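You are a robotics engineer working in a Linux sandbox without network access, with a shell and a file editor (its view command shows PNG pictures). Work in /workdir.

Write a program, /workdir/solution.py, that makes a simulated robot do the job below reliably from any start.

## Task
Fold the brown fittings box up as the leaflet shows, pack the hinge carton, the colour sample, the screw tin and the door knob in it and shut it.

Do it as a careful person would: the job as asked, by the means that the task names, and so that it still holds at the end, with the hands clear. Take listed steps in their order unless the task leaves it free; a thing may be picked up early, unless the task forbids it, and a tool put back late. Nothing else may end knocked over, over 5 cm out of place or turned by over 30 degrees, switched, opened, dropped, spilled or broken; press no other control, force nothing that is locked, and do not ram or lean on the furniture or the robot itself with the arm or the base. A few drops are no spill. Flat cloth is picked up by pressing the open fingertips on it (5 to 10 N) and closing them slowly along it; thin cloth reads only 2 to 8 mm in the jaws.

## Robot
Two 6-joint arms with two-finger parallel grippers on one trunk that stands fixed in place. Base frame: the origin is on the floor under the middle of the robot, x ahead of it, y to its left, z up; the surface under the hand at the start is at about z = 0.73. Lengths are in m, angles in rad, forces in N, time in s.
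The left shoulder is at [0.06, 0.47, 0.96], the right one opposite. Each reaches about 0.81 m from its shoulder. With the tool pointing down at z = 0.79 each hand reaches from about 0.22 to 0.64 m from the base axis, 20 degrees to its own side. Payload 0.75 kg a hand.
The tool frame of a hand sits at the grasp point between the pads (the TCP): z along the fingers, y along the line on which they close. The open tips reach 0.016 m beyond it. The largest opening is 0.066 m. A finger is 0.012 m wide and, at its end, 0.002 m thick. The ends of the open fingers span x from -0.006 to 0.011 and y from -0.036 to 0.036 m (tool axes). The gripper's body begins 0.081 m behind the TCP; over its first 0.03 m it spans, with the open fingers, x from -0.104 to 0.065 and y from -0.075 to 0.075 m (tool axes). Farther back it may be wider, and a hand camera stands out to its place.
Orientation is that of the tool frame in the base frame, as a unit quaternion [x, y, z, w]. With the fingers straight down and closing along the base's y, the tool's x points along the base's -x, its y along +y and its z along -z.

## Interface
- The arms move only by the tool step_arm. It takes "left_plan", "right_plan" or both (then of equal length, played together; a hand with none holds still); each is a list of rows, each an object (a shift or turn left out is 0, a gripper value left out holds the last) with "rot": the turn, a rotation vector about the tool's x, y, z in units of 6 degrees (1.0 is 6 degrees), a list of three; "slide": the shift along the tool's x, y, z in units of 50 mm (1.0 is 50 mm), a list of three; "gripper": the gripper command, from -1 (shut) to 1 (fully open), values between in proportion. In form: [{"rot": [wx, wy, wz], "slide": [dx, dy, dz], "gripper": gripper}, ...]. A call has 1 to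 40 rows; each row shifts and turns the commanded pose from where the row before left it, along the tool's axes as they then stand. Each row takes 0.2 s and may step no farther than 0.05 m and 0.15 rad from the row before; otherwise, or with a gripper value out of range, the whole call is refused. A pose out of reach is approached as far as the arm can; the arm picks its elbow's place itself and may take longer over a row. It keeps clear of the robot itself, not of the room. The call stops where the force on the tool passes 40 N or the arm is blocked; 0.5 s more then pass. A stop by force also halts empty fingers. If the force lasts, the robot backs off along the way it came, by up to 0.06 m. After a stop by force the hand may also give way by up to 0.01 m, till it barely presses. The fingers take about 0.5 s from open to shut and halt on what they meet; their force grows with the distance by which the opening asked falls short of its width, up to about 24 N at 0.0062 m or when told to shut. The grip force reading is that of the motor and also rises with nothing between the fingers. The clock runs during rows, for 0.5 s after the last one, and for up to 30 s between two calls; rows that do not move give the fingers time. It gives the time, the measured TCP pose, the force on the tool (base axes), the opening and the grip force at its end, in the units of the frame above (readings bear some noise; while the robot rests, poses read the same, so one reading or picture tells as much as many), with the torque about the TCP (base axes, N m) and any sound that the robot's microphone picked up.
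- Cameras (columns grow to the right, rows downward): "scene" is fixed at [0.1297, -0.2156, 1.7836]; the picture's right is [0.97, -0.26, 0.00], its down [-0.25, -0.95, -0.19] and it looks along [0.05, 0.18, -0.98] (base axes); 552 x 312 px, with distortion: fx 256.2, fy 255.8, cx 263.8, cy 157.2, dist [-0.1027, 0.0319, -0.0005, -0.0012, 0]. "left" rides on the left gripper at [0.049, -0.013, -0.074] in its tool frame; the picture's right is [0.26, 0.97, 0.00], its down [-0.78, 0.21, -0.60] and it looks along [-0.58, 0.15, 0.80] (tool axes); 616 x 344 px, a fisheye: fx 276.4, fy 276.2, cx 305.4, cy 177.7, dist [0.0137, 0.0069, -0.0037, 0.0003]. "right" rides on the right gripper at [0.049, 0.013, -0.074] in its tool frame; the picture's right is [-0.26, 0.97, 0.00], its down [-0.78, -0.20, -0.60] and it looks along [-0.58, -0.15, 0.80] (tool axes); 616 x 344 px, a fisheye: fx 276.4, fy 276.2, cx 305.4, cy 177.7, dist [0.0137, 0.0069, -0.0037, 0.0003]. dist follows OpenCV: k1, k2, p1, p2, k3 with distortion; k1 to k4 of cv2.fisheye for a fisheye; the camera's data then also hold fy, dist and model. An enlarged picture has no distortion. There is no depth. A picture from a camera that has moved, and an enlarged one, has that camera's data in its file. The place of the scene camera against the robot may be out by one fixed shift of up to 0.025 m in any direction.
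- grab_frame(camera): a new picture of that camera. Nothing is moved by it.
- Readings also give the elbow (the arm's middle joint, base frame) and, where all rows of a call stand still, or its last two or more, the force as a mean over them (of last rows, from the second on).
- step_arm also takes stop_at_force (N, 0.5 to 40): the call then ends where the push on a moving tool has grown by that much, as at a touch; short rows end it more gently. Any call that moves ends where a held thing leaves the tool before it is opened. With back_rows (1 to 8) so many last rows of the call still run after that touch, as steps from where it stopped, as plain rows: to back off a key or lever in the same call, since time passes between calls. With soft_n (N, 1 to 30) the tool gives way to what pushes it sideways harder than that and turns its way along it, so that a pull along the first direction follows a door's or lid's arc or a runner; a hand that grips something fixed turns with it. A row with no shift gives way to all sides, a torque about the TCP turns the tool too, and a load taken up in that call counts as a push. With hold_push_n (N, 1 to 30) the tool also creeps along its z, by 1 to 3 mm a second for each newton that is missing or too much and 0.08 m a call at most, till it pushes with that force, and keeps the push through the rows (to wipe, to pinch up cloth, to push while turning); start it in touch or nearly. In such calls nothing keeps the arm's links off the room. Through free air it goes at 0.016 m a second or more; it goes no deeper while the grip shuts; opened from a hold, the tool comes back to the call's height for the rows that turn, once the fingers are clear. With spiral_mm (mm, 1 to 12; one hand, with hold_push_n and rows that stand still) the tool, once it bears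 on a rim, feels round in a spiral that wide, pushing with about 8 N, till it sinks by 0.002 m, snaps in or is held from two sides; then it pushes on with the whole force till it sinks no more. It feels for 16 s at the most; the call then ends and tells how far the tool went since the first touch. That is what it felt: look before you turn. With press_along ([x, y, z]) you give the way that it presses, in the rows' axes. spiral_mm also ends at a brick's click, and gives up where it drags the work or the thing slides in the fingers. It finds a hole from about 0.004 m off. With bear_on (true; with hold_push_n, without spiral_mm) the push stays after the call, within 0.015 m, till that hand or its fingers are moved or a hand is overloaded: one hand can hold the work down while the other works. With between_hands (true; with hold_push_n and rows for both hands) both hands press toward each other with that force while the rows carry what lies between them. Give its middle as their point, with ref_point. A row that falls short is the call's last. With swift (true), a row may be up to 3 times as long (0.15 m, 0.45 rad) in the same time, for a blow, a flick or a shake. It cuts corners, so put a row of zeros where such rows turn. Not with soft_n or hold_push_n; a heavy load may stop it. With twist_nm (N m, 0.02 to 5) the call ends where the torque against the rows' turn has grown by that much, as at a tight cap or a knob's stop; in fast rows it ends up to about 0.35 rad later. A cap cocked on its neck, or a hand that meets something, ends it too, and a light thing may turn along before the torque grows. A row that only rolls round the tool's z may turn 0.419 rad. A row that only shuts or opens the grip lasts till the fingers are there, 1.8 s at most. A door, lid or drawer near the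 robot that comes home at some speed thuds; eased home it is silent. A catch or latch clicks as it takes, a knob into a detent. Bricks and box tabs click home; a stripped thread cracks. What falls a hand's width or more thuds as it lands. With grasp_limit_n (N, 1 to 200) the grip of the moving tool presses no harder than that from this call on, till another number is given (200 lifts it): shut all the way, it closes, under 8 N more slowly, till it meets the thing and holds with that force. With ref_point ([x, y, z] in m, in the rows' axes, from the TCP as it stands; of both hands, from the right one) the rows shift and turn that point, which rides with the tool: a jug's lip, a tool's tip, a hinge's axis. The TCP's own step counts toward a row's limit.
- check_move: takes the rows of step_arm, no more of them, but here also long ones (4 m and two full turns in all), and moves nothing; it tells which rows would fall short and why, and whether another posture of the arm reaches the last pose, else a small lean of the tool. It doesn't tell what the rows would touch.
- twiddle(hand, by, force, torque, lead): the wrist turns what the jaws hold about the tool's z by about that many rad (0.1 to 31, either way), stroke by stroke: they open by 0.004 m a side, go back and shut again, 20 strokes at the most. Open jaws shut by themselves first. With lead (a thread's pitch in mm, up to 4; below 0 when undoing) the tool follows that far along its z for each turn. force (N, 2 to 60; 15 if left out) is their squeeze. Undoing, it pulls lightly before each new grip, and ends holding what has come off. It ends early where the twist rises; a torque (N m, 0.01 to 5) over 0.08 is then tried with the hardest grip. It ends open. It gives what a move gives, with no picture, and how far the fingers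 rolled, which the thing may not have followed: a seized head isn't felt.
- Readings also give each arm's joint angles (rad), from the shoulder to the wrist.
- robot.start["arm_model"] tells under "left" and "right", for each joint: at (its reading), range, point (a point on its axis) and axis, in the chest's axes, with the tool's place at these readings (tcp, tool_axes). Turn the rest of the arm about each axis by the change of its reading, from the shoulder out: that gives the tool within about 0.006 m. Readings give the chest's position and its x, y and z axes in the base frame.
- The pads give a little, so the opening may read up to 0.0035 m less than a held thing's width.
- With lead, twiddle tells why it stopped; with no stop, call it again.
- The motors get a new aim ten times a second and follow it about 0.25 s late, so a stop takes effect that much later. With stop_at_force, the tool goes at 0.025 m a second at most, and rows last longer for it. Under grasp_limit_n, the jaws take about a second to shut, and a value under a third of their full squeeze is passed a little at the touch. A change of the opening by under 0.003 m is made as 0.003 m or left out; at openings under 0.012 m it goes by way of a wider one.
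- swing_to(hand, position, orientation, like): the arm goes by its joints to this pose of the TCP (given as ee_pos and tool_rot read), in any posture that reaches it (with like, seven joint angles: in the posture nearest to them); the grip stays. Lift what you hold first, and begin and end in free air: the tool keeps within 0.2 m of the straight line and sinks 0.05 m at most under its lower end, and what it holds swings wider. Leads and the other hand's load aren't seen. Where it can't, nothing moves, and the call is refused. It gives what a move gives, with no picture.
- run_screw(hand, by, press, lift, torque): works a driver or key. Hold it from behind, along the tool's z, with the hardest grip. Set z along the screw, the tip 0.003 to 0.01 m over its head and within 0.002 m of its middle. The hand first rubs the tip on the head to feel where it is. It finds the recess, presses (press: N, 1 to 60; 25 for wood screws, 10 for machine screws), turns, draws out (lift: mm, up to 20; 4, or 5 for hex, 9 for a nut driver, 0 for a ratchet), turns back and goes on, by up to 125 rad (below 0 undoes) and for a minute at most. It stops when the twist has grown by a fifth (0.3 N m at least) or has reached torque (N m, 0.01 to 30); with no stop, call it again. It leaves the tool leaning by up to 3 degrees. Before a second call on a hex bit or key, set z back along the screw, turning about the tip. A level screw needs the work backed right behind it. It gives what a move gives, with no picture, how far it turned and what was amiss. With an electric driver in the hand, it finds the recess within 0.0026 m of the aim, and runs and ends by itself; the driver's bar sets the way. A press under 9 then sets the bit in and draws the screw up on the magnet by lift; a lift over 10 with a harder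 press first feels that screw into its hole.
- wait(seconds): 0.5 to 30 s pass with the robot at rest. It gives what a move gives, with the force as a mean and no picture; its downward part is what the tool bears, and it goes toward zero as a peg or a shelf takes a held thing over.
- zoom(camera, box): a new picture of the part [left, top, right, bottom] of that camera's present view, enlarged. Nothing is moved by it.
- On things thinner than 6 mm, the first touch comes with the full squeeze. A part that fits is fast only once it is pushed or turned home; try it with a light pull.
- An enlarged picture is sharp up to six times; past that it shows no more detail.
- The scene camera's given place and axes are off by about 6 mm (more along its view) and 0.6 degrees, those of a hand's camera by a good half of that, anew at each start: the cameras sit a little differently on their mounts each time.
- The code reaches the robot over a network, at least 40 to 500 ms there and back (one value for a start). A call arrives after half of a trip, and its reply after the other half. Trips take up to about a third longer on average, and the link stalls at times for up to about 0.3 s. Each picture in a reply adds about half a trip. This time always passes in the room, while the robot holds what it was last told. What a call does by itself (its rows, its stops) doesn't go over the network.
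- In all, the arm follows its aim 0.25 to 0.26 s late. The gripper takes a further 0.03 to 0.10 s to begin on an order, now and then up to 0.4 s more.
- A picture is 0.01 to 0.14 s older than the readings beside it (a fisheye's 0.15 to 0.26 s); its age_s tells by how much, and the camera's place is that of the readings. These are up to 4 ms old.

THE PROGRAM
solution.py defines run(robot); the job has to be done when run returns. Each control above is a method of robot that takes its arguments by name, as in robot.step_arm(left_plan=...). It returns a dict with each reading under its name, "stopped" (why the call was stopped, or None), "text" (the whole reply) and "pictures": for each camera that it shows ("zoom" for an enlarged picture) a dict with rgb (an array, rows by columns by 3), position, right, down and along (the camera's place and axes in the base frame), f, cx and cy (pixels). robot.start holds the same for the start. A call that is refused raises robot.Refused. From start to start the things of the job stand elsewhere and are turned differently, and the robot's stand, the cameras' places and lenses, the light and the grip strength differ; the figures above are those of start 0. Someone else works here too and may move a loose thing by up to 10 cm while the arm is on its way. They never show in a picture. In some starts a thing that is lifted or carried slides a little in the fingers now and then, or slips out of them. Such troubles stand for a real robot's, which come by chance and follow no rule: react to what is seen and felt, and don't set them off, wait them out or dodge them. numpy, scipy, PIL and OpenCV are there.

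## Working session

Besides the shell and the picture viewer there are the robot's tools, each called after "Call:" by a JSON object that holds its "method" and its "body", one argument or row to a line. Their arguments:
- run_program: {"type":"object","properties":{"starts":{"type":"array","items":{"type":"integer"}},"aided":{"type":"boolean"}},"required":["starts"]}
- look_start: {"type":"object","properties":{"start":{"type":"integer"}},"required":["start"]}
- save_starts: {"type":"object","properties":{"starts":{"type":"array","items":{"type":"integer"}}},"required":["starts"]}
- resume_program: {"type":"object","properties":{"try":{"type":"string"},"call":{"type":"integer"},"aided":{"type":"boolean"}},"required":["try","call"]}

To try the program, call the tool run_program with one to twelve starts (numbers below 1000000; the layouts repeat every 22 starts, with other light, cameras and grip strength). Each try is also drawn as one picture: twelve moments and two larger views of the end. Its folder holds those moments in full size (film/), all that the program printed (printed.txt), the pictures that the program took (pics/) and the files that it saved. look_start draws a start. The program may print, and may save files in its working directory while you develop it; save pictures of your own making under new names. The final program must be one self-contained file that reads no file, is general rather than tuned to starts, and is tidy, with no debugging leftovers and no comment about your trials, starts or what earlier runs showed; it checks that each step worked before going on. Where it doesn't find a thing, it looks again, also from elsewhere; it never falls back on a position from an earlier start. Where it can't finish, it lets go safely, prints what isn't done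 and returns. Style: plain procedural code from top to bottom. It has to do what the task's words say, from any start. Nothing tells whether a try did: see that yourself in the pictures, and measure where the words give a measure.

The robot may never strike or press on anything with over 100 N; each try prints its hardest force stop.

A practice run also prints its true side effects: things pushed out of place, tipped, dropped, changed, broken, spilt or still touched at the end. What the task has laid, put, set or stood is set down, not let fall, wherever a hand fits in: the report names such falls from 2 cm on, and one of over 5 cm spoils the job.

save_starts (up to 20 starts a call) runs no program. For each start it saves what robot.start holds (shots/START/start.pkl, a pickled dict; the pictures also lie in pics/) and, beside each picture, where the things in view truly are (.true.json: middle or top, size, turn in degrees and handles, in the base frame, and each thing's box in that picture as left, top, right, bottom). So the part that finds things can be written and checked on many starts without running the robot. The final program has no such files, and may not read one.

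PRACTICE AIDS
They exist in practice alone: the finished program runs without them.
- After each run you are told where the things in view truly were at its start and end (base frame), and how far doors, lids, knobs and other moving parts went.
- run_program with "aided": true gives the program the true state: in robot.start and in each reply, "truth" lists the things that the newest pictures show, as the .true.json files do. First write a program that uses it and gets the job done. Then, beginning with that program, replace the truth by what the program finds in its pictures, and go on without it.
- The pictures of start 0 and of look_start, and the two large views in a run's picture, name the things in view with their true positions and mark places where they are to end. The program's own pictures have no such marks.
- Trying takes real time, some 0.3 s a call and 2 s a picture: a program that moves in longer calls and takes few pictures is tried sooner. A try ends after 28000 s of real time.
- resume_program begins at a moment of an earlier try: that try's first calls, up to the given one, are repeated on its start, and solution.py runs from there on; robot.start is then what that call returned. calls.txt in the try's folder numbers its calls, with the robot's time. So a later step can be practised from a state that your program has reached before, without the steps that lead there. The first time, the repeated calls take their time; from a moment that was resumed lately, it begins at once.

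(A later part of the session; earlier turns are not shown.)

```bash
cd /workdir; cat dev/kin.py; cat dev/lib2.py
```

```text
SIDE={'left':1.0,'right':-1.0}
UPPER,BEND,FORE,HAND=0.30594,0.19611,0.30,0.2
LIM=np.array([[-3.05,3.05],[-1.815,1.22],[0.25,3.1],[-3.05,3.05],[-1.83,2.19],[-3.05,3.05]])
def rx(a): c,s=np.cos(a),np.sin(a); return np.array([[1,0,0],[0,c,-s],[0,s,c]])
def ry(a): c,s=np.cos(a),np.sin(a); return np.array([[c,0,s],[0,1,0],[-s,0,c]])
def rz(a): c,s=np.cos(a),np.sin(a); return np.array([[c,-s,0],[s,c,0],[0,0,1]])
def shoulder(h): return np.array([0.06,0.47*SIDE[h],0.96])
def chain(h,q):
    s=-SIDE[h]; A=rz(s*q[0]); sh=shoulder(h)
    el=sh+A@ry(q[1]+BEND)[:,2]*UPPER; B=A@ry(q[1]+q[2]); wr=el+B[:,2]*FORE
    C=B@rz(s*q[3]); R=C@ry(q[4])@rz(s*q[5])
    return np.array([[0,0,s],A[:,1],A[:,1],s*B[:,2],C[:,1],s*R[:,2]]),np.array([sh,sh,el,wr,wr,wr]),wr+R[:,2]*HAND,R
def fk(h,q): return chain(h,q)[2:]
def ik(h,p,R,near):
    s=-SIDE[h]; d=p-R[:,2]*HAND-shoulder(h); L=np.linalg.norm(d); r=np.hypot(d[0],d[1])
    c=(L*L-UPPER**2-FORE**2)/(2*UPPER*FORE); e=np.arccos(np.clip(c,-1,1))
    q0=s*np.arctan2(d[1],d[0]); q1=np.arctan2(r,d[2])-np.arctan2(FORE*np.sin(e),UPPER+FORE*np.cos(e))-BEND; q2=e+BEND
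    M=(rz(s*q0)@ry(q1+q2)).T@R; best=None
    for f in (1,-1):
        q=np.array([q0,q1,q2,s*np.arctan2(f*M[1,2],f*M[0,2]),f*np.arccos(np.clip(M[2,2],-1,1)),s*np.arctan2(f*M[2,1],-f*M[2,0])])
        q=near+(q-near+np.pi)%(2*np.pi)-np.pi
        if best is None or np.abs(q-near).sum()<np.abs(best-near).sum(): best=q
    return best
def joints(h,r=None): return np.array((r or S['last'])[h+'_joint angles'])[[0,1,3,4,5,6]]
import numpy as np, pickle, cv2, os, re
from scipy.spatial.transform import Rotation as Rot
np.set_printoptions(precision=4,suppress=True,linewidth=200)
HANDS=('left','right'); S={}
LOG=open('log.txt','w')
def log(*a): print(*a,file=LOG); LOG.flush()
def unit(v): v=np.array(v,float); return v/np.linalg.norm(v)
def turn(axis,deg): return Rot.from_rotvec(unit(axis)*np.radians(deg)).as_matrix()
def frame(z,x):
    z=unit(z); x=unit(np.array(x,float)-np.dot(x,z)*z); return np.column_stack([x,np.cross(z,x),z])
def angle(R0,R1): return np.linalg.norm(Rot.from_matrix(R0.T@R1).as_rotvec())
sin=lambda a: np.sin(np.radians(a)); cos=lambda a: np.cos(np.radians(a))
#KIN
def friction(h,q):
    ax,pt,p,R=chain(h,q); r=lambda c:np.hypot(*(c-pt[0])[:2])
    g=9.8*(0.4*r(pt[2])+0.3*(r(pt[2])+r(pt[4]))+0.3*r(pt[4])+0.45*r(p-R[:,2]*0.095))
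    return np.array([2.5,3+1.75*g,6.5,3.0,3.3,2.8])/1000,max(0,g-4.5)*np.array([0,-3.9,1.8,0,-1.7,0])/1000
def pose(h): return fk(h,joints(h)+S['off'][h])
def width(h): return S['last'][h+'_grip_width']*1000
def begin(robot,off):
    S.update(robot=robot,last=robot.start,off=off,n=0,w={h:66. for h in HANDS},press={})
    S['cmd']={h:fk(h,joints(h)) for h in HANDS}
    S['q']={h:joints(h)+off[h] for h in HANDS}; S['dir']={h:np.zeros(6) for h in HANDS}
    for k,v in (('trim',0),('sag',0),('fric',1)): S[k]={h:np.full(6,float(v)) for h in HANDS}
def mark(tag):
    report(tag)
    if S.get('dry'): return
    st={k:v for k,v in S.items() if k not in('robot','last','scene')}
    pickle.dump(st,open('state_%s.pkl'%tag,'wb')); log('MARK',tag,'call',S['n'])
def restore(robot):
    import base64
    S.update(pickle.loads(base64.b64decode(STATE))); S.update(robot=robot,last=robot.start)
    if S.get('dry'): go(grip={h:S['w'][h] for h in HANDS})
def aim(h): return fk(h,S['q'][h])
def densify(start,way,v,w,g):
    out=[]; p0,R0,w0=start
    for p1,R1,w1 in way:
        w1=w0 if w1 is None else w1
        n=max(1,int(np.ceil(max(np.linalg.norm(p1-p0)/v,angle(R0,R1)/w,abs(w1-w0)/g)-1e-6)))
        rv=Rot.from_matrix(R0.T@R1).as_rotvec()
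        out+=[(p0+(p1-p0)*i/n,R0@Rot.from_rotvec(rv*i/n).as_matrix(),w0+(w1-w0)*i/n) for i in range(1,n+1)]
        p0,R0,w0=p1,R1,w1
    return out
KP=np.array([85,230,220,40,120,20.])
def go(ways={},v=25,w=6,g=30,grip={},still=0,press={},free=False,**kw):
    S['press'].update(press); S['w'].update(grip)
    P={h:densify((*aim(h),S['w'][h]),way,v/1000,np.radians(w),g) for h,way in ways.items()}
    for h in list(grip)+list(press): P.setdefault(h,[(*aim(h),S['w'][h])])
    n=max(len(p) for p in P.values())+still
    for h in P: P[h]+=[P[h][-1]]*(n-len(P[h]))
    if S.get('dry'):
        for i in range(n):
            for h in P:
                q=ik(h,*P[h][i][:2],S['q'][h])
                if np.abs(q-S['q'][h]).max()>0.35: log('   jump',h,q-S['q'][h])
                S['q'][h]=q; S['w'][h]=P[h][i][2]
            watch()
        S['rows']=S.get('rows',0)+n
        S['last']={h+k:v for h in HANDS for k,v in (('_joint angles',np.insert(S['q'][h]-S['off'][h],2,0)),('_grip_width',S['w'][h]/1000),('_wrist_force',np.zeros(3)))}
        return {'stopped':None}
    for h in P:
        ws=[r[2] for r in P[h]]
        for i in range(n-2,-1,-1):
            if abs(ws[i]-ws[i+1])<3.2 : ws[i]=ws[i+1]
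        P[h]=[(p,R,wn) for (p,R,_),wn in zip(P[h],ws)]
    i=0
    while i<n:
        plans={}
        for h in P:
            p,R=S['cmd'][h]; rows=[]
            for pn,Rn,wn in P[h][i:i+40]:
                q=ik(h,pn,Rn,S['q'][h])
                if np.any(q<LIM[:,0]) or np.any(q>LIM[:,1]): log('LIMIT',h,q); raise RuntimeError('limit %s %s'%(h,q))
                dq=q-S['q'][h]; S['trim'][h]*=np.exp(-np.abs(dq)/0.1)
                d=S['dir'][h]=np.clip(S['dir'][h]+dq/0.002,-1,1); S['q'][h]=q; S['w'][h]=wn
                ax,pt,pp,RR=chain(h,q); Fp=S['A']@np.array(S['press'].get(h,(0,0,0)),float)
                if np.linalg.norm(Fp)>11: d=0*d
                pn,Rn=fk(h,q-S['off'][h]+d*friction(h,q)[0]+friction(h,q)[1]+S['trim'][h]+np.cross(ax,pp+RR[:,2]*0.016-pt)@Fp/KP)
                rv=Rot.from_matrix(R.T@Rn).as_rotvec(); sl=R.T@(pn-p)
                k=min(1,0.148/max(np.linalg.norm(rv),1e-9),0.049/max(np.linalg.norm(sl),1e-9)); rv*=k; sl*=k
                rows.append({'slide':[float(a) for a in sl/0.05],'rot':[float(a) for a in rv/np.radians(6)],'gripper':float(np.clip(wn/33-1,-1,1))})
                p,R=p+R@sl,R@Rot.from_rotvec(rv).as_matrix()
            plans[h+'_plan']=rows; S['cmd'][h]=(p,R)
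        r=S['robot'].step_arm(**plans,**kw); S['last']=r; S['n']+=1
        extra=[l for l in r['text'].split('\n') if not l.startswith(('left','right','chest','time_s','stops so far'))]
        if extra: log('   !!',str(extra)[:110])
        if r['stopped']:
            for h in HANDS:
                S['cmd'][h]=fk(h,joints(h))
                if h in P: S['q'][h]=joints(h)+S['off'][h]
                else: P[h]=[(*aim(h),S['w'][h])]*n
            if 'left the tool' in r['stopped']: i+=int(re.search(r'row (\d+)',r['stopped']).group(1))-1; continue
            S['stops']=S.get('stops',0)+1
            for h in P: S['press'][h]=(0,0,0)
            if 'stop_at_force' not in kw and S['stops']>2: raise RuntimeError(r['stopped'])
            return r
        i+=40
    return r
def settle(h,tol=1.3):
    for i in range(3):
        err=(pose(h)[0]-aim(h)[0])*1000
        if S.get('dry') or np.hypot(*err[:2])<tol and abs(err[2])<2*tol: return
        e=S['q'][h]-S['off'][h]-joints(h); back=(e*S['dir'][h]<0)&(np.abs(e)>0.002)
        S['trim'][h]+=e*(e*S['dir'][h]>=0); S['dir'][h]=np.where(back,np.sign(e),S['dir'][h])
        go(grip={h:S['w'][h]}); log('     settle',err.round(1),((pose(h)[0]-aim(h)[0])*1000).round(1))
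def bear(h,reading):
    for i in range(4):
        f=S['last'][h+'_wrist_force'][2]
        if S.get('dry') or abs(f-reading)<3: return
        go(press={h:(0,0,min(-2,S['press'][h][2]-(reading-f)/1.5))}); log('     bear',round(f),round(S['last'][h+'_wrist_force'][2]),round(S['press'][h][2],1))
def wait(t):
    if not S.get('dry'): S['last']=S['robot'].wait(seconds=t); S['n']+=1
def set_box(c,yaw):
    ey=np.array([-sin(yaw),cos(yaw),0]); v=-ey; u=np.cross(v,[0,0,1]); u*=np.sign(u[0])
    S['O']=np.array([c[0],c[1],0.73]); S['A']=np.column_stack([u,v,[0,0,1]])
def W(p): return S['O']+S['A']@np.array(p,float)/1000
def B(p): return S['A'].T@(p-S['O'])*1000
def ori(z,x): return frame(S['A']@np.array(z,float),S['A']@np.array(x,float))
def spin(axis,deg,R): return turn(S['A']@np.array(axis,float),deg*np.linalg.det(S['A']))@R
def lean(tu,tv): return unit([np.tan(np.radians(tu)),np.tan(np.radians(tv)),-1])
def at(p,R,ref=(0,0,16),w=None): return W(p)-R@np.array(ref)/1000,R,w
def finger(R,toward,w=66,x=0): return np.array([x,np.sign(R[:,1]@(S['A']@np.array(toward,float)))*w/2,16])
def rep(tag,h,ref=(0,0,16)):
    if S.get('dry'): return
    p,R=pose(h); c=aim(h); ref=np.array(ref)/1000
    log(tag,h[0],'tip',B(p+R@ref).round(1),'err',(S['A'].T@(p+R@ref-c[0]-c[1]@ref)*1000).round(1),'rot',np.degrees(S['A'].T@Rot.from_matrix(R@c[1].T).as_rotvec()).round(1),'F',(S['A'].T@S['last'][h+'_wrist_force']).round(0),'w %.1f'%width(h))
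def project(c,P):
    d=np.asarray(P,float)-c['position']; x,y,z=d@c['right'],d@c['down'],d@c['along']
    return np.stack([c['cx']+c['f']*x/z,c['cy']+c['f']*y/z],-1)
def things(r): return {t['name'].replace('brown fittings box','').strip() or 'box':t for t in r.get('truth',[])}
def look(tag,cams=('left','right'),P=None,half=0.25):
    if S.get('dry'): return {}
    T={}; rb=S['robot']
    for cam in cams:
        if cam=='zoom':
            if 'scene' not in S: S['scene']=rb.grab_frame(camera='scene')['pictures']['scene']; S['n']+=1
            c=S['scene']; X=W(P or (0,0,0)); u,v=project(c,X); w=half*c['f']/((X-c['position'])@c['along'])
            r=rb.zoom(camera='scene',box=[max(0,u-w),max(0,v-w*0.57),min(552,u+w),min(312,v+w*0.57)])
        else: r=rb.grab_frame(camera=cam)
        S['n']+=1; T.update(things(r))
    b=T.get('box',{})
    log('#%d'%S['n'],tag,'box',b.get('centre'),b.get('yaw'),b.get('tilt'),' '.join('%s=%.1f'%(''.join(w[0] for w in n.split()) if ' ' in n else n,t['now']) for n,t in sorted(T.items()) if 'now' in t and abs(t['now'])>0.4))
    return T
def rebox(T):
    """exact box frame from the hinge truths"""
    if 'box' not in T: return
    b=T['box']; yaw=b['yaw']
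    if 'lid' in T and abs(T['back wall']['now'] if 'back wall' in T else 9)<3:
        d=np.subtract(T['lid']['pivot'],b['centre']); y2=np.degrees(np.arctan2(-d[0],d[1])); yaw+=0.5*np.clip((y2-yaw+180)%360-180,-1,1)
    set_box(b['centre'],yaw)
OFF9={'left':np.radians([0.29,0.08,-0.05,-0.78,0.07,0.11]),'right':np.radians([-0.35,-0.1,-0.28,1.87,-0.91,-1.05])}
# ---- design-time clearance model
BOXES=np.array([[-30,30,-75,75,-111,-81],[-35,35,-35,35,-200,-111],[-120,-30,-24,24,-145,-85],[30,68,-33,33,-105,-70],[-28,28,-63,63,-81,-50]],float)
def hand_points(w):
    P=[]
    for b in BOXES[:4]:
        g=np.stack(np.meshgrid(*[np.linspace(b[2*i],b[2*i+1],4) for i in range(3)]),-1).reshape(-1,3); P.append(g)
    for t in np.linspace(0,1,5):
        for s in (1,-1):
            for x in (1,-1):
                for o in (0,1): P.append([[x*(6+22*t),s*(w/2+o*(2+28*t)),16-71*t]])
    return np.vstack(P)/1000
def clearance():
    pts={h:aim(h)[0]+hand_points(S['w'][h])@aim(h)[1].T for h in HANDS}; best=1e9
    for h,o in (HANDS,HANDS[::-1]):
        p,R=aim(o); L=(pts[h]-p)@R*1000
        d=np.maximum(BOXES[None,:,0::2]-L[:,None],L[:,None]-BOXES[None,:,1::2])
        best=min(best,(np.linalg.norm(np.maximum(d,0),axis=2)+np.minimum(d.max(2),0)).min())
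    out={'hands':best}
    for h in HANDS:
        q=S['q'][h]; pt=chain(h,q)[1]; n=h[0]
        out[n+'table']=(pts[h][:256,2].min()-0.73)*1000
        out[n+'plat']=np.maximum(pts[h][:,0]-0.16,pts[h][:,2]-0.83).min()*1000
        out[n+'reach']=(0.606-np.linalg.norm(pt[3]-pt[0]))*1000; out[n+'q4']=abs(q[4])*50
        out.update({n+'lim%d'%j:100*min(q[j]-LIM[j,0],LIM[j,1]-q[j]) for j in range(6)})
    return out
def watch():
    if not S.get('dry'): return
    m=S.setdefault('min',{})
    for k,v in clearance().items(): m[k]=min(m.get(k,1e9),v)
def report(tag):
    if S.get('dry'): log('==',tag,{k:round(v) for k,v in S.pop('min',{}).items() if v<20},'rows',S.pop('rows',0))
```

```bash
cd /workdir; cat dev/ops.py
```

```text
UP=np.array([0,0,1.]); EU=np.array([1.,0,0]); EV=np.array([0,1.,0])
def role(h): return 1 if h==S['F'] else -1
def other(h): return HANDS[h=='left']
def upright(h,pitch,yaw=0):
    """fingers close along u; wrist leans to the hand's own end of the blank"""
    return spin(UP,yaw*role(h),ori(lean(0,-pitch*role(h)),(0,role(h),0)))
def natural(h,p,tilt=None):
    d=(p-shoulder(h))*[1,1,0]; r=np.linalg.norm(d); d/=r
    if tilt is None: tilt=np.clip(np.degrees(np.arcsin(np.clip((r-0.54)/0.216,0,1))),0,50)
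    return frame(d*sin(tilt)-UP*cos(tilt),-d)
def rest(h): return at((-20,role(h)*(235 if h==S['F'] else 235),150),upright(h,15),w=66)
def rise(h,z=110):
    p,R=aim(h); return p+UP*max(0,z/1000+0.73-p[2]-R[2,2]*0.016),R,None
def over(wp,dz): return wp[0]+UP*dz/1000,wp[1],wp[2]
def hold(h,u,v,tilt=35,force=10):
    R=ori(lean(10,-tilt*role(h)),(0,role(h),0)); wp=at((u,v,2.6+6*sin(tilt+15)),R,w=0)
    go({h:[rise(h),over(wp,100),over(wp,10)]},free=True); go({h:[wp]},v=4,press={h:(0,0,-2)}); go(press={h:(0,0,-force)},still=1); rep('hold',h)
def leave(h,home=True):
    go({h:[over((*aim(h),None),10),rise(h)]+([rest(h)] if home else [])},press={h:(0,0,0)})
def drag(centre,yaw):
    F,L=S['F'],other(S['F']); spots={F:(0,60,0),L:(0,-215,0)}
    O0,A0=S['O'],S['A']; centre=np.array(centre)+0.008*unit(centre-O0[:2]); a=(yaw-np.degrees(np.arctan2(A0[0,1],-A0[1,1]))+180)%360-180
    def place(h,t,dz=0):
        p=O0+(np.append(centre,0.73)-O0)*t+turn(UP,a*t)@A0@np.array(spots[h])/1000; R=natural(h,p)
        return p+UP*(2.6+dz+6*np.hypot(*R[:2,2]))/1000-R[:,2]*0.016,R,0
    go({h:[rise(h),place(h,0,100),place(h,0,10)] for h in HANDS},free=True); go({h:[place(h,0)] for h in HANDS},v=4)
    go(press={h:(0,0,-9) for h in HANDS},still=1)
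    n=int(max(np.linalg.norm(place(h,1)[0]-place(h,0)[0]) for h in HANDS)/0.008)+2
    go({h:[place(h,t) for t in np.linspace(0,1,n)[1:]] for h in HANDS},still=1)
    set_box(centre,yaw)
    for h in HANDS: rep('dragged',h)
    go(press={h:(0,0,-3) for h in HANDS},still=1); go(press={h:(0,0,0) for h in HANDS})
    for h in HANDS: rep('eased',h)
    go({h:[place(h,1,10),place(h,1,110),rest(h)] for h in HANDS},free=True)
def within(h,wp,most=0.58):
    p,R,w=wp; tip=p+R[:,2]*0.016; d=tip-R[:,2]*0.216-shoulder(h); over=np.linalg.norm(d)-most
    if over>0: R=turn(np.cross(d,UP),np.degrees(over/0.216))@R
    return tip-R[:,2]*0.016,R,w
def squeeze(h): return S['last'].get(h+'_grasp_force',9)
def see(tag,cams=('scene',)):
    T=look(tag,cams); rebox(T); S.setdefault('ang',{}).update({k:t['now'] for k,t in T.items() if 'now' in t}); return T
def pinch(h,crease,n,L,R0,bent,d=10.5,top=56,rho=-1.9,push=21,f=13):
    """one bite: the inner fingertip holds the parent panel d behind the crease; the outer one carries the flap's edge"""
    d=min(d,62.7-L*cos(bent)); n=np.array(n,float); axis=np.cross(UP,n); x=6*np.sign(-R0[2,0]) if abs(R0[2,0])>0.03 else 0
    def P(a,w,cmd=None,z=0): return at(np.array(crease)+n*(d+2)+UP*(3+z),spin(axis,a,R0),finger(R0,n,w+4,x),w if cmd is None else cmd)
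    def show(t): log('  ',t,'w %.1f f %.1f'%(width(h),squeeze(h)),(S['A'].T@S['last'][h+'_wrist_force']).round(),'d %.1f'%((B(pose(h)[0]+pose(h)[1]@finger(R0,n,width(h),x)/1000)-crease)@n))
    def rolled(a0,a,w0,w1,cmd,z=0): return [P(a0+(a-a0)*t,w0+(w1-w0)*t,cmd,z) for t in np.linspace(0,1,int(abs(a-a0)/6)+2)[1:]]
    reach=L*cos(bent)+d; w0=min(66,reach+6); a=min(0,rho+bent/3)
    if np.linalg.norm(aim(h)[0]-P(a,w0)[0])>0.04: go({h:[rise(h),P(a,w0,z=100)]})
    go({h:[P(a,w0,z=15),P(a,w0,z=6)]},still=1,grasp_limit_n=f); settle(h); go({h:[P(a,w0)]},v=3); go({h:[P(a,w0)]},press={h:-UP*push},still=1)
    if bent<36:
        go({h:[P(a,reach,reach-7)]},still=3); w=width(h); show('shut')
        go({h:rolled(a,20,w,w-1,w-8)},w=3.1); show('roll'); go({h:rolled(20,top,w-1,w-2,w-8)},w=3.1,press={h:-UP*(push-4)}); show('roll'); squeeze(h)>2 and wait(6); w=width(h)
        go({h:[P(top,w),P(top,min(66,w+12))]},g=5,press={h:-UP*14}); w=S['w'][h]
        go({h:[P(top,w,z=5)]+rolled(top,0,w,w,w,8)+[P(0,66,z=20)]},w=6.1,press={h:(0,0,0)})
    else:
        go({h:[P(a,reach),P(a,d+2)]},g=4,still=1,grasp_limit_n=200); show('closed')
        go({h:rolled(0,min(52,top),d+2,d-2,d-2)},w=3.1,press={h:-UP*(push-4)}); wait(12); show('over')
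        go({h:rolled(min(52,top),10,d-2,d+4,d+4)+[P(5,45)]},g=6,press={h:-UP*14}); go({h:[P(5,45,z=8),P(5,45,z=70)]},press={h:(0,0,0)})
def fold(names,h,crease,n,L,R0,enough=55,**kw):
    for i in range(7):
        bent=sum(S.get('ang',{}).get(k,0) for k in names) if not S.get('dry') else (0,20,45,69)[i]
        if bent>enough: return
        if np.linalg.norm(W(np.array(crease)-np.array(n)*60)[0])<0.226 and not S.get('dry'): leave(h); drag((0.392,0.04),180); see('dragged')
        pinch(h,crease,n,L,R0,bent,rho=(-1.9,-1.3,-2.6)[i%3],**kw); see(names[0],('scene',h))
    raise RuntimeError('no fold')
def side(s,h,pitch=8): return fold(['left side' if s>0 else 'right side'],h,(s*91.5,role(h)*55,0),(-s,0,0),51,upright(h,pitch,5*s))
def ear(s,h,top=152,r=36,z=38):
    """grasps the ear at hand h's end of side s and turns it about its crease"""
    e=role(h); C=np.array([s*91.5,e*83.3,z])
    def P(a,w,dz=0,out=0): return within(h,at(C+np.array([-s*sin(a)*r+s*out,e*cos(a)*r,dz]),spin(UP,s*e*a,R0),w=w))
    R0=upright(h,0); q=posture(h,P(0,0))
    for a in range(0,top+1,8): q=ik(h,*P(a,0)[:2],q)
    if abs(q[5])>2.95: R0=spin(UP,180,R0)
    go({h:[rise(h)]+rolling(h,P(-15,46,70))+[P(-15,46)]},w=8.4,grasp_limit_n=200); settle(h)
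    go({h:[P(-15,0)]},g=9,still=2); log('   ear w %.1f'%width(h))
    go({h:[P(a,0) for a in np.linspace(-15,top,22)[1:]]},w=8.4); rep('ear',h); wait(10)
    go({h:[P(a,0) for a in np.linspace(top,90,10)[1:]]+[P(90,30),P(90,30,70)]},w=8.4,g=10); report('ear %d'%s); return see('ear',(h,other(h)))
def posture(h,wp):
    q=ik(h,*wp[:2],np.zeros(6))
    if q[4]<0: q=q*[1,1,1,1,-1,1]+[0,0,0,np.pi,0,np.pi]
    return (q+np.pi)%(2*np.pi)-np.pi
def rolling(h,wp,z=110):
    """way to wp along which the joints move evenly"""
    a=rise(h,z); q0=ik(h,*a[:2],S['q'][h]); q1=posture(h,wp); out=[]; n=int(max(np.abs(q1-q0).max()/0.13,np.linalg.norm(wp[0]-a[0])/0.035))+1
    for t in np.linspace(0,1,n+1)[1:]:
        p,R=fk(h,q0+(q1-q0)*t); p[2]=a[0][2]+(wp[0][2]-a[0][2])*t; out.append((p,R,wp[2]))
    return out
def across(h,tilt,pitch=0):
    """fingers close along v; tilt leans the wrist toward the front"""
    return spin(EU,-tilt,ori(lean(pitch,0),(-1,0,0)))
def inner_point(a,b,s):
    return np.array([0,86.6,1.3])+sum(l*np.array([0,cos(t),sin(t)]) for l,t in ((51,a),(6.8,a+b/2),(s,a+b)))
def lift_front(h,b0=66):
    P=lambda a,b,w,s=31: at(inner_point(a,b,s),across(h,90-a-b),w=w)
    go({h:[rise(h),P(0,b0,40,100),P(0,b0,40)]},grasp_limit_n=200); go({h:[P(0,b0,0)]},still=3); log('   grip %.1f'%width(h))
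    go({h:[P(75*t,b0+(42-b0)*t,0) for t in np.linspace(0,1,11)[1:]]}); look('lifted',(h,other(h)))
    go({h:[P(75-40*t,42+(b0-42)*t,0) for t in np.linspace(0,1,6)[1:]]+[P(35,b0,30),P(35,b0,30,80)]},g=10); return see('front',(h,other(h)))
def jaws(h,lo,up,cmd=None,u=0,pitch=0):
    d=np.subtract(up,lo); w=np.hypot(*d); m=np.add(up,lo)/2
    return at((u,*m),across(h,np.degrees(np.arctan2(d[1],-d[0])),pitch),w=w if cmd is None else cmd)
def roll_over(h):
    J=lambda *a,**k: jaws(h,*a,**k); cams=('scene',)
    def show(t): log('   w %.1f f %.0f'%(width(h),squeeze(h))); rep(t,h); look(t,cams)
    go({h:[over(J((193,19),(170,52)),70),J((193,19),(170,52))]})
    go({h:[J((163,23),(140,56)),J((138,33),(115,66)),J((94,33),(69,66))]},v=8,still=1); show('a')
    go({h:[J((89,25),(52,50))]},v=5,w=4,still=1); show('b')
    go({h:[J((88.5,19),(50,32)),J((88.5,17),(55,20))]},v=5,w=4,still=1); show('c')
    go({h:[J((88.5,21),(68,25))]},v=4,w=4,still=1); show('d')
    go({h:[J((88.5,22),(77.5,24))]},v=4,w=4,g=4,still=3); show('e')
    go({h:[J((88.5,20),(78.5,20),0)]},v=4,w=4,g=4,still=3); show('e')
    go(press={h:(0,0,-15)},still=3); show('f')
    go({h:[(*aim(h),13)]},press={h:(0,0,0)},still=2,g=5); show('light')
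    go({h:[(*aim(h),40)]},still=2,g=5); go({h:[rise(h)]}); show('open')
def sweep(s,h,bent=70,t=12):
    """pushes side s over and down with the outer finger, far enough for it to spring back to upright"""
    R=upright(h,10); ref=finger(R,(s,0,0),50)
    P=lambda d,z: within(h,at((s*(91.5-d),role(h)*35,z),R,ref,50)); d0=-51*cos(bent)-10; z0=min(36,51*sin(bent)-12)
    go({h:[rise(h),P(d0,90),P(d0,z0)]},grasp_limit_n=200); go({h:[P(0,40),P(20,38),P(31,31),P(37,25)]},v=8)
    N=np.array([-s*0.4,0,-0.92])
    for f in (4,9,13,16,19,22,25,28):
        go({h:[P(39,22)]},press={h:N*f},still=2); p=B(pose(h)[0]+pose(h)[1]@ref/1000); a=180-np.degrees(np.arctan2(p[2]-2.8,91.5-s*p[0])); log('   press',f,round(a,1)); look('swept',(other(h),))
        if S.get('dry') or a>147: break
    go(press={h:N*f*0.55}); wait(t); look('swept',(other(h),))
    go({h:[P(33,30),P(18,40),P(-5,50),P(-10,90)]},v=12,press={h:(0,0,0)}); see('side',(other(h),))
def slope(a): return np.array([0,-cos(a),sin(a)])
def lid_point(a,b,s,c=0,f=0): return np.array([0,-86.6,1.3])+51*slope(a)+s*slope(a+b)+f*slope(a+b+c)
def tilted(p,t): c=np.array([0,87.9,0]); return c+turn(EU,-t)@(np.array(p)-c)
def front_grip(h,t,w,dz=0): return at(tilted((0,83.2,16+dz),t),across(h,t),w=w)
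def flap_grip(h,a,b,c,w,f=20,t=0,off=0): return within(h,at(tilted(lid_point(a,b,163,c,f),t),across(h,a+b+c+t+off-90),w=w))
def ang(k): return S['ang'].get(k,0) if not S.get('dry') else {"back wall":32,"lid":0}.get(k,0)
def back_up(F,L,t=18):
    go({F:[rise(F),front_grip(F,0,34,70),front_grip(F,0,34)]},grasp_limit_n=200); go({F:[front_grip(F,0,0)]},g=6,still=2); log('   wall %.1f'%width(F))
    G=lambda w,f=20: flap_grip(L,-3,-2,0,w,f,t,10)
    go({L:[rise(L)]+rolling(L,over(G(60,80),40))})
    go({F:[front_grip(F,x,0) for x in np.linspace(0,t,7)[1:]]},w=3); see('tilted',(L,))
    go({L:[G(60,80),G(60)]}); go({L:[G(0)]},g=10,still=2); log('   flap %.1f'%width(L))
    n=np.linspace(0,1,13)[1:]
    go({F:[front_grip(F,t*(1-x),0) for x in n],L:[flap_grip(L,-3+33*x,-2*(1-x),0,0,20,t*(1-x),10*(1-x)) for x in n]},v=60); look('30',(F,))
    go({L:[flap_grip(L,a,0,0,0) for a in np.linspace(30,90,13)[1:]]}); wait(8); look('90',('scene',))
    go({L:[flap_grip(L,a,0,0,0) for a in np.linspace(90,52,8)[1:]]+[flap_grip(L,52,0,0,40),flap_grip(L,52,0,0,40,90)]},g=10); see('back',('scene',L))
def wing(s,h,top=158,t=32):
    cone=15
    a,b=ang('back wall'),ang('lid'); es=slope(a+b); en=slope(a+b+90); C=lid_point(a,b,124)+s*87*EU
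    def P(x,w,back=0):
        out=s*EU*cos(x)+en*sin(x); z=-(es*cos(cone)+out*sin(cone))
        return at(C+t*out-z*back,ori(z,out*flip),w=w)
    best=[]
    for flip in (1,-1):
        q=posture(h,P(0,0)); worst=abs(q[5])
        for x in range(0,top+1,8): q=ik(h,*P(x,0)[:2],q); worst=max(worst,abs(q[5]))
        best.append((worst,flip))
    flip=min(best)[1]
    go({h:rolling(h,P(0,50,70))+[P(0,50)]},w=8.4); go({h:[P(0,0)]},g=9,still=2); log('   wing %.1f'%width(h))
    go({h:[P(x,0) for x in np.linspace(0,top,22)[1:]]},w=8.4); rep('wing',h); wait(10); look('turned',('scene',))
    go({h:[P(x,0) for x in np.linspace(top,88,10)[1:]]+[P(88,26),P(88,26,100)]},w=8.4,g=10); report('wing %d'%s); see('wing',('scene',h))
def flap(h,top=105,low=28):
    a,b=ang('back wall'),ang('lid'); G=lambda a,c,w,f=24: flap_grip(h,a,b,c,w,f)
    go({h:rolling(h,G(a,0,50,110))+[G(a,-6,50)]},w=8.4); go({h:[G(a,-6,0)]},g=9,still=2); log('   flap %.1f'%width(h))
    go({h:[G(a+(low-b-a)*x,top*x,0) for x in np.linspace(0,1,15)[1:]]},w=7); rep('flap',h); wait(10); look('turned',('scene',))
    go({h:[G(low-b+(a+b-low)*x,top+(62-top)*x,0) for x in np.linspace(0,1,8)[1:]]+[G(a,62,30),G(a,62,30,80)]},w=7,g=10); see('flap',('scene',h))

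def carry_box(F,centre,yaw):
    go({F:[front_grip(F,0,0,1)]}); set_box(centre,yaw); go({F:[front_grip(F,0,0,1),front_grip(F,0,0)]},v=8,w=2); settle(F); go({F:[front_grip(F,0,0,-3)]},press={F:(0,0,-8)}); see('moved')
def stretch(h,wp): return np.linalg.norm(wp[0]-wp[1][:,2]*0.2-shoulder(h))
def pack(h,t,size,spot,force):
    p=np.array(t['centre']); best=[]
    for yaw in ([t['yaw'],t['yaw']+180] if size[0]!=size[1] else np.degrees(np.arctan2(*(p-shoulder(h))[1::-1]))+np.array([0,180])):
        x=np.array([cos(yaw),sin(yaw),0])
        for tilt in range(-40,41,5):
            z=-UP*cos(tilt)+x*sin(tilt); R=frame(z,x); tip=np.array([p[0],p[1],0.73+0.004+0.006*abs(sin(tilt))])
            for sv in (1,-1):
                R1=ori(-UP*cos(tilt)+sv*EV*sin(tilt),sv*EV); a=(tip-z*0.016,R,size[1]+20); b=at((*spot,2.6+4.5+6*abs(sin(tilt))),R1)
                best.append((abs(tilt)/50+sum(max(0,abs(posture(h,w)[5])-2.6)*10+100*max(0,stretch(h,w)-0.57) for w in (a,b)),len(best),a,b))
    _,_,a,b=min(best); a=(a[0],a[1],min(66,a[2])); hi=200
    go({h:[rise(h,hi)]+rolling(h,within(h,over(a,hi)),hi)+[within(h,over(a,40))]},w=8.4,v=40,grasp_limit_n=force); go({h:[over(a,8)]}); settle(h); go({h:[a]},v=4)
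    go(grip={h:0},still=6); w=width(h); log('   item %.1f'%w); a=(a[0],a[1],0)
    go({h:[within(h,over(a,hi))]}); log('   lifted %.1f'%width(h),S['last'][h+'_wrist_force'])
    go({h:rolling(h,within(h,over(b,hi)),hi)+[over(b,70),over(b,10)]},w=8.4,v=40); settle(h); go({h:[b]},v=4,press={h:(0,0,-2)}); rep('put',h)
    go({h:[(*aim(h),w+10)]},g=5,still=1,press={h:(0,0,0)}); go({h:[over((*aim(h),None),70),within(h,rise(h,hi))]}); report('pack')
def poke(h,p,n,pitch,w=40):
    """open fingertips, side by side along u, touch a face with the outward normal n at p"""
    R=upright(h,pitch); return at(np.array(p)+np.array(n)*6*abs((S['A'].T@R[:,0])@n),R,w=w)
def on_lid(L,a,b,s,tilt,w,gap=0):
    R=across(L,-tilt); return at(lid_point(a,b,s)+slope(a+b-90)*(1.3+gap),R,finger(R,(0,1,1),w+2),w)
def astride(L,b,s=45):
    up=lid_point(90,b,s)+slope(b)*1.3; d=up[1:]-(-88,34); return on_lid(L,90,b,s,np.degrees(np.arctan2(d[1],d[0])),np.hypot(*d)-3)
def shut(F,L):
    a=ang('back wall')+ang('lid') if not S.get('dry') else 33; n=np.linspace(0,1,12)[1:]
    stop=poke(F,(0,88,30),EV,40)
    go({F:[rise(F)]+rolling(F,over(poke(F,(0,110,30),EV,40),100))+[poke(F,(0,110,30),EV,40),stop]},w=8.4,grasp_limit_n=200)
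    go({L:[rise(L,220)]+rolling(L,over(on_lid(L,a,0,250,78,20,25),60),220)+[on_lid(L,a,0,230,78,20,25),on_lid(L,a,0,140,78,20,15)]},w=8.4); report('ready')
    go({L:[on_lid(L,a+(90-a)*x,0,140-100*x,78-18*x,20+34*x) for x in n]}); report('up'); see('up',('scene',))
    go({L:[on_lid(L,90,66*x,40+5*x,60-18*x,54) for x in n]+[astride(L,66)]}); report('68'); see('68',('scene',F)); mark('68')
def tuck(F,L):
    def J(b,c,a,f): return jaws(F,(lid_point(90,b,163,c,f)+slope(b+c)*1.3)[1:],(lid_point(90,b,163-a)+slope(b)*1.3)[1:])
    go({F:[poke(F,(0,150,40),EV,40),poke(F,(0,160,130),EV,40)]}); wp=over(J(69,45,24,39),45)
    go({F:rolling(F,(wp[0]+S['A'][:,1]*0.04,*wp[1:]),150)+[wp]},w=8.4); go({F:[J(69,45,24,39)]},v=8,still=1); look('on',('scene',))
    go({F:[J(69,c,a,f) for c,a,f in ((60,24,35),(70,24,31),(80,24,28),(90,23,25),(100,23,23),(108,22,22),(116,22,22))]},v=8,g=4,still=2); log('  w %.1f f %.1f'%(width(F),squeeze(F))); look('pushed',('scene',F))
    go({F:[J(b,114,22,22) for b in (73,76,80)]},v=6); report('in'); look('in',('scene',F))
    go({L:[astride(L,80)]},v=6,press={L:(0,0,-2)}); wp=aim(F)
    go({F:[(wp[0]-wp[1][:,2]*0.02,wp[1],None),(wp[0]-wp[1][:,2]*0.07,wp[1],None)]},v=8); look('left',('scene',F))
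    go({L:[astride(L,b) for b in (85,90)]},v=4); go(press={L:(0,0,-9)},still=2); look('pressed',('scene',F)); wait(12)
    go({L:[over((*aim(L),None),60)]+rolling(L,rest(L))},press={L:(0,0,0)}); see('shut',('scene',F)); wait(20); see('later',('scene',F))
```

```bash
cd /workdir; for f in e7 e10 e11 e12 e13 e14 vis0 an2; do echo "--- $f"; cat dev/$f.py; done; cat mk.sh lg.sh tools.py m.py
```

```text
--- e7
def run(robot):
    begin(robot,OFF9); rebox(things(robot.start)); F=S['F']='left'; L='right'
    for i in range(2):
        drag((0.385,0.04),180); rebox(look('dragged',(L,)))
        if np.linalg.norm(S['O'][:2]-(0.385,0.04))<0.008: break
    mark('drag')
    rebox(side(1,F,8)); mark('far')
    rebox(side(-1,F,8)); mark('near')
    hold(L,0,-45); rebox(look('held',(L,))); mark('hold')
    rebox(ear(1,F)); mark('ear1')
    rebox(ear(-1,F)); mark('ear2')
--- e10
def run(robot):
    restore(robot); F,L='left','right'
    see('')
    go({F:[rise(F),rest(F)]}); hold(L,0,-115,force=20); see('held',(L,))
    sweep(1,F,t=12); sweep(-1,F,t=12); mark('swept')
    ear(1,F); ear(-1,F); mark('fears')
    go({F:[rise(F)]+rolling(F,rest(F))}); leave(L); hold(F,0,110,force=20); see('held',(F,))
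    ear(1,L); ear(-1,L); mark('ears')
    go({L:[rise(L)]+rolling(L,rest(L))}); leave(F,False)
    fold(['inner wall','wall top'],F,(0,144.4,0),(0,-1,0),49,across(F,0,8),d=10,top=46,enough=35); mark('inner')
    go({F:[rise(F),over(at((0,170,110),across(F,10)),0)]}); hold(L,0,-105,force=20); see('held',(L,))
    lift_front(F,S['ang']['inner wall']+S['ang']['wall top'] if not S.get('dry') else 45); mark('lifted')
    roll_over(F); mark('rolled')
--- e11
def run(robot):
    restore(robot); h,L='left','right'; see('')
    J=lambda *a,**k: jaws(h,*a,u=35,pitch=-10,**k)
    def show(t): log('   w %.1f f %.0f'%(width(h),squeeze(h))); rep(t,h); look(t,('scene',))
    go({h:[over(J((213,19),(190,52)),70),J((213,19),(190,52))]},grasp_limit_n=200)
    go({h:[J((163,23),(140,56)),J((138,33),(115,66)),J((94,33),(69,66))]},v=8,still=1); show('a')
    go({h:[J((89,25),(52,50))]},v=5,w=4,still=1); show('b')
    go({h:[J((88.5,19),(50,32)),J((88.5,15),(50,18))]},v=5,w=4,still=1); show('c')
    go({h:[J((88.5,12),(42,16)),J((88.5,10),(42,11))]},v=4,w=4,still=1); show('c')
    go({h:[J((88.5,12),(68,13))]},v=4,w=4,still=1); show('d')
    go({h:[J((88.5,12),(78.5,12),0)]},v=4,w=4,g=4,still=3); show('e')
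    go(press={h:(0,0,-10)},still=3); show('f')
    go(grip={h:0},still=3,grasp_limit_n=6,press={h:(0,0,-5)}); show('light')
    R=ori(lean(25,33),(0,-1,0)); wp=at((-60,84,58),R,w=0)
    go({L:[over((*aim(L),None),10),rise(L,120),over(wp,60),over(wp,12)]},press={L:(0,0,0)}); settle(L); go({L:[wp]},v=4); mark('top')
    for f in (5,10,16,22,28):
        go(press={L:(0,0,-f)},still=2); rep('top',L); show('p%d'%f)
    go({L:[over(wp,60),rest(L)]},press={L:(0,0,0)})
    go({h:[(*aim(h),40)]},still=2,g=5,press={h:(0,0,0)}); go({h:[rise(h)]}); show('open'); mark('rolled')
--- e12
def run(robot):
    restore(robot); F,L='left','right'; see('')
    back_up(F,L); mark('back')
    wing(1,L); wing(-1,L); mark('wings'); flap(L); mark('flap')
--- e13
def run(robot):
    restore(robot); F,L='left','right'; T=see('')
    if S.get('dry'): T=things(robot.start)
    go({L:[within(L,rise(L,200))]}); carry_box(F,(0.39,0.03),184)
    wing(1,L); wing(-1,L); mark('wings'); flap(L); mark('flap')
    go({F:[front_grip(F,0,30),front_grip(F,0,30,90)]},g=6,press={F:(0,0,0)}); go({F:[rest(F)]})
    pack(L,T['hinge carton'],(82,46),(36,-27),10); pack(L,T['colour sample'],(66,44),(-36,-33),10); go({L:rolling(L,over(rest(L),100))})
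    pack(F,T['screw tin'],(43,43),(-36,35),12); pack(F,T['door knob'],(30,30),(36,42),12); see('packed',('scene',F)); mark('packed')
    shut(F,L); tuck(F,L); mark('shut')
--- e14
def run(robot):
    restore(robot); F,L='left','right'; T=see('')
    shut(F,L); tuck(F,L); mark('shut')
--- vis0
import numpy as np, cv2
from scipy.spatial.transform import Rotation as Rot
from tools import project
HALF=np.array([(0,-193.5),(34,-193.5),(35,-196.5),(65,-196.5),(66,-193.5),(86,-193.5),(89,-144.4),(89,-138.5),(94.5,-138.5),(94.5,-143.5),(130.5,-143.5),(140.5,-125),(140.5,-83.3),(142.5,-83.3),(142.5,83.3),(140.5,83.3),(140.5,122),(130.5,140.5),(94.5,140.5),(94.5,137.6),(87,137.6),(87,143.5),(100,148),(112,161),(122,176),(129.5,190),(129.5,276),(87,293),(87,300.6),(82,300.6),(70.5,342),(0,342)])/1000
OUT=np.vstack([HALF[:-1],(HALF*[-1,1])[::-1][:-1]])
def samples(step=0.004):
    P,N=[],[]
    for a,b in zip(OUT,np.roll(OUT,-1,0)):
        L=np.linalg.norm(b-a)
        if L<0.012: continue
        n=max(1,int((L-0.006)/step)); d=(b-a)/L
        for t in np.linspace(0.003,L-0.003,n+1): P.append(a+d*t); N.append([d[1],-d[0]])
    return np.c_[np.array(P),np.full(len(P),0.0026)],np.c_[np.array(N),np.zeros(len(P))]
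SP,SN=samples()
def chroma(rgb):
    f=cv2.GaussianBlur(rgb.astype(np.float32),(0,0),0.7)
    return (f[...,0]-f[...,1])/(f[...,0]+f[...,1]+10), f.mean(2)
def camR(c):
    R=np.column_stack([c['right'],c['down'],c['along']]); U,_,V=np.linalg.svd(R); return U@V
def with_pose(c,p,R):
    c=dict(c); c['position']=p; c['right'],c['down'],c['along']=R.T; return c
def fit(c,o,Rb,ranges=(30,20,12,8,5,3,3,3),prior=1.0):
    ch,lum=chroma(c['rgb']); H,W=ch.shape
    P=SP@Rb.T+o; N=SN@Rb.T; p0,R0=c['position'].copy(),camR(c); x=np.zeros(6)
    cam=lambda x: with_pose(c,p0+x[:3],Rot.from_rotvec(x[3:]).as_matrix()@R0)
    dark=np.percentile(lum,75)*0.55
    for rg in ranges:
        cc=cam(x); 
        Pz=P.copy(); Pz[:,2]-=0.0026*(((cc['position']-P)*N).sum(1)>0)
        uv=project(cc,Pz); T=np.cross([0,0,1],N); t=project(cc,Pz+0.001*T)-uv; n=np.c_[t[:,1],-t[:,0]]; n/=np.linalg.norm(n,axis=1)[:,None]
        n*=np.sign(((project(cc,Pz+0.001*N)-uv)*n).sum(1))[:,None]
        s=np.arange(-rg-3,rg+3.01,0.5); Q=(uv[:,None]+s[None,:,None]*n[:,None]).astype(np.float32)
        pr=cv2.remap(ch,Q[...,0],Q[...,1],cv2.INTER_LINEAR); pl=cv2.remap(lum,Q[...,0],Q[...,1],cv2.INTER_LINEAR,borderValue=0)
        g=pr[:,:-8]-pr[:,8:]; ok=(cv2.erode(pl,np.ones((1,13)))[:,4:-4]>dark); g=g*ok; sm=s[4:-4]
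        i=np.clip(g.argmax(1),1,len(sm)-2); k=np.arange(len(i)); gm=g[k,i]
        den=g[k,i-1]-2*gm+g[k,i+1]; off=sm[i]+np.clip(0.25*(g[k,i-1]-g[k,i+1])/np.minimum(den,-1e-6),-0.5,0.5)
        good=(gm>0.045)&(((Pz-cc['position'])@cc['along'])>0.02)
        tgt=uv+off[:,None]*n
        for it in range(4):
            f=lambda x:((project(cam(x),Pz[good])-tgt[good])*n[good]).sum(1)
            r=f(x); J=np.column_stack([(f(x+e*1e-5)-r)/1e-5 for e in np.eye(6)])
            sc=max(0.5,rg/5); w=1/(1+(r/sc)**2)/sc**2
            Pr=np.diag([1/0.02**2]*3+[1/0.08**2]*3)*prior
            A=J.T@(J*w[:,None])+Pr; x=x-np.linalg.solve(A,J.T@(w*r)+Pr@x)
    r=f(x); return cam(x),x,dict(n=int((abs(r)<1).sum()),tot=int(good.sum()),rms=float(np.sqrt(np.mean(np.minimum(r**2,1)))),cov=np.linalg.inv(A),res=r,good=good,tgt=tgt)
def draw(c,o,Rb,fx=1.5):
    im=cv2.resize(c['rgb'][:,:,::-1],None,fx=fx,fy=fx)
    for u,v in project(c,SP@Rb.T+o): cv2.circle(im,(int((u+.5)*fx),int((v+.5)*fx)),1,(0,0,255),-1)
    return im
--- an2
import sys,pickle,numpy as np
from scipy.spatial.transform import Rotation as Rot
np.set_printoptions(precision=2,suppress=True,linewidth=200)
IDX=[0,1,3,4,5,6]
def chain(m,q):
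    R=np.eye(3); t=np.array([0,0,0.96]); ax=[];pt=[]
    for i in IDX:
        a=np.array(m['axis'][i]); a/=np.linalg.norm(a); p=np.array(m['point'][i]); ax.append(R@a); pt.append(R@p+t)
        Q=Rot.from_rotvec(a*(q[i]-m['at'][i])).as_matrix(); t=t+R@(p-Q@p); R=R@Q
    return np.array(ax),np.array(pt),R@m['tcp']+t,R@np.array(m['tool_axes']).T
for run in ('005_start9','005_start17'):
    am,out=pickle.load(open(f'dev/{run}.pkl','rb'))
    for h in ('left','right'):
      for mode in ('off','off+sag','off+sag+lash'):
        A=[];b=[];fk=[]
        for hh,r,tcp,Rt,n,rms in out:
            if hh!=h or n<80: continue
            ax,pt,p,R=chain(am[h],r[h+'_joint angles']); pr=np.array(r[h+'_ee_pos']); Rr=Rot.from_quat(r[h+'_tool_rot']).as_matrix()
            fk.append(p-pr)
            J=np.vstack([np.cross(ax,pr-pt).T,ax.T])
            M=np.block([[Rr,np.zeros((3,3))],[np.zeros((3,3)),Rr]])
            ms=[(1,0.8,(pt[1]+pt[2])/2),(2,0.6,(pt[2]+pt[4])/2),(4,0.3,pt[4]+Rr[:,2]*0.04),(5,0.45,pr-Rr[:,2]*0.095-Rr[:,0]*0.012)]
            tau=np.array([sum(ax[j]@np.cross(c-pt[j],[0,0,-9.8*m]) for k,m,c in ms if k>=j) for j in range(6)])
            G=np.array([[1,0,0,0,0,0],[0,1,0,0,0,0],[-(pr[1]-0.0),pr[0]-0.45,0,0,0,1]]).T
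            cols=[J,M,G]
            if 'sag' in mode: cols.append((J*tau)[:,1:])
            if 'lash' in mode: cols.append((J*np.tanh(tau/0.02))[:,3:])
            A.append(np.hstack(cols)); b.append(np.r_[tcp-pr,Rot.from_matrix(Rt@Rr.T).as_rotvec()])
        w=np.array([1,1,1,.2,.2,.2])/0.0005
        AA=np.vstack([a*w[:,None] for a in A]); bb=np.concatenate([x*w for x in b])
        sig=np.array([0.02]*6+[0.004]*3+[0.008]*3+[0.0005,0.0005,0.005]+[0.02]*8)[:AA.shape[1]]
        x=np.linalg.solve(AA.T@AA+np.diag(1/sig**2),AA.T@bb); res=np.array([y-a@x for a,y in zip(A,b)])
        print(run,h,mode,len(A),'res mm',res[:,:3].std(0)*1000,'deg',np.degrees(res[:,3:].std(0)))
        print('    off',np.degrees(x[:6]),'mount',x[6:9]*1000,np.degrees(x[9:12]),'sag',np.degrees(x[15:]))
      print('fk-read',np.mean(fk,0)*1000,np.std(fk,0)*1000)
#!/bin/bash
# usage: mk.sh exp.py [state.pkl]
cd /workdir; python3 - "$@" <<'P'
import sys,base64
s=open('dev/lib2.py').read().replace('#KIN',open('dev/kin.py').read())+open('dev/ops.py').read()
if len(sys.argv)>2: s+='STATE=%r\n'%base64.b64encode(open(sys.argv[2],'rb').read())
open('solution.py','w').write(s+open(sys.argv[1]).read())
P
cd /tmp; python3 - <<'P'
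import sys,pickle,json
sys.path.insert(0,'/workdir'); import solution as m
class R: start=pickle.load(open('/workdir/shots/9/start.pkl','rb'))
R.start['truth']=json.load(open('/workdir/shots/9/pics/000_scene.true.json'))['things']
m.S['dry']=1; m.run(R); print(open('log.txt').read())
P
#!/bin/bash
cd /workdir; date +%H:%M; grep -v -e settle $(ls -d runs/*|tail -1)/log.txt | sed -E "s/ (${1:-zzz})=-?[0-9.]+//g" | cut -c1-170
import cv2, json, numpy as np
def load(f):
    c=json.load(open(f[:-4]+'.json'))
    for k in ('position','right','down','along','dist'):
        if k in c: c[k]=np.array(c[k],float)
    c['rgb']=cv2.imread(f)[:,:,::-1].copy(); return c
def project(c,P):
    d=np.asarray(P,float)-c['position']; x,y,z=d@c['right'],d@c['down'],d@c['along']
    if c.get('model')=='fisheye':
        r=np.hypot(x,y)+1e-12; t=np.arctan2(r,z); k=c['dist']
        td=t*(1+k[0]*t**2+k[1]*t**4+k[2]*t**6+k[3]*t**8); a,b=x*td/r,y*td/r
    else:
        a,b=x/z,y/z
        if 'dist' in c:
            k1,k2,p1,p2,k3=c['dist']; r2=a*a+b*b; s=1+k1*r2+k2*r2**2+k3*r2**3
            a,b=a*s+2*p1*a*b+p2*(r2+2*a*a), b*s+p1*(r2+2*b*b)+2*p2*a*b
    return np.stack([c['cx']+c['f']*a,c['cy']+c.get('fy',c['f'])*b],-1)
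def rect(c,o,ex,ey,xr,yr,s=0.0005,grid=0.01):
    xs=np.arange(xr[0],xr[1],s); ys=np.arange(yr[0],yr[1],s); X,Y=np.meshgrid(xs,ys)
    uv=project(c,np.array(o)+X[...,None]*np.array(ex)+Y[...,None]*np.array(ey)).astype(np.float32)
    im=cv2.remap(c['rgb'],uv[...,0],uv[...,1],cv2.INTER_CUBIC)[:,:,::-1].copy()
    if grid:
        o2=im.copy()
        for x in np.arange(np.ceil(xr[0]/grid),xr[1]/grid):
            u=int(round((x*grid-xr[0])/s)); cv2.line(o2,(u,0),(u,len(ys)),(255,255,0) if x%5==0 else (255,255,255),1)
            if x%2==0: cv2.putText(im,str(int(round(x*grid*1000))),(u-10,12),0,0.4,(0,255,255),1)
        for y in np.arange(np.ceil(yr[0]/grid),yr[1]/grid):
            v=int(round((y*grid-yr[0])/s)); cv2.line(o2,(0,v),(len(xs),v),(255,255,0) if y%5==0 else (255,255,255),1)
            if y%2==0: cv2.putText(im,str(int(round(y*grid*1000))),(0,v+4),0,0.4,(0,255,255),1)
        im=cv2.addWeighted(im,0.75,o2,0.25,0)
    return im
def mont(files,out,cols=2,fx=1.0):
    ims=[]
    for f in files:
        im=cv2.resize(cv2.imread(f),(int(552*fx),int(315*fx)),interpolation=cv2.INTER_AREA if fx<1 else cv2.INTER_CUBIC)
        cv2.putText(im,f.split('/')[-1][:-4],(3,14),0,0.5,(0,255,255),1); ims.append(im)
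    while len(ims)%cols: ims.append(ims[0]*0)
    cv2.imwrite(out,np.vstack([np.hstack(ims[i:i+cols]) for i in range(0,len(ims),cols)]))
import sys,glob,os
from tools import *
run=sorted(glob.glob('runs/*'))[-1] if not os.path.isdir('runs/'+sys.argv[1]) else 'runs/'+sys.argv[1]
a=[x for x in sys.argv[1:] if not os.path.isdir('runs/'+x)]
f=sorted(glob.glob(run+'/pics/*.png'),key=lambda s:int(os.path.basename(s).split('_')[0])); f=[x for x in f if not os.path.basename(x).startswith('000')]
f=eval('f['+a[0]+']'); cols=int(a[1]) if len(a)>1 else 3; fx=float(a[2]) if len(a)>2 else 0.9
mont(f,'view/a.png',cols,fx); print(run,len(f))
```

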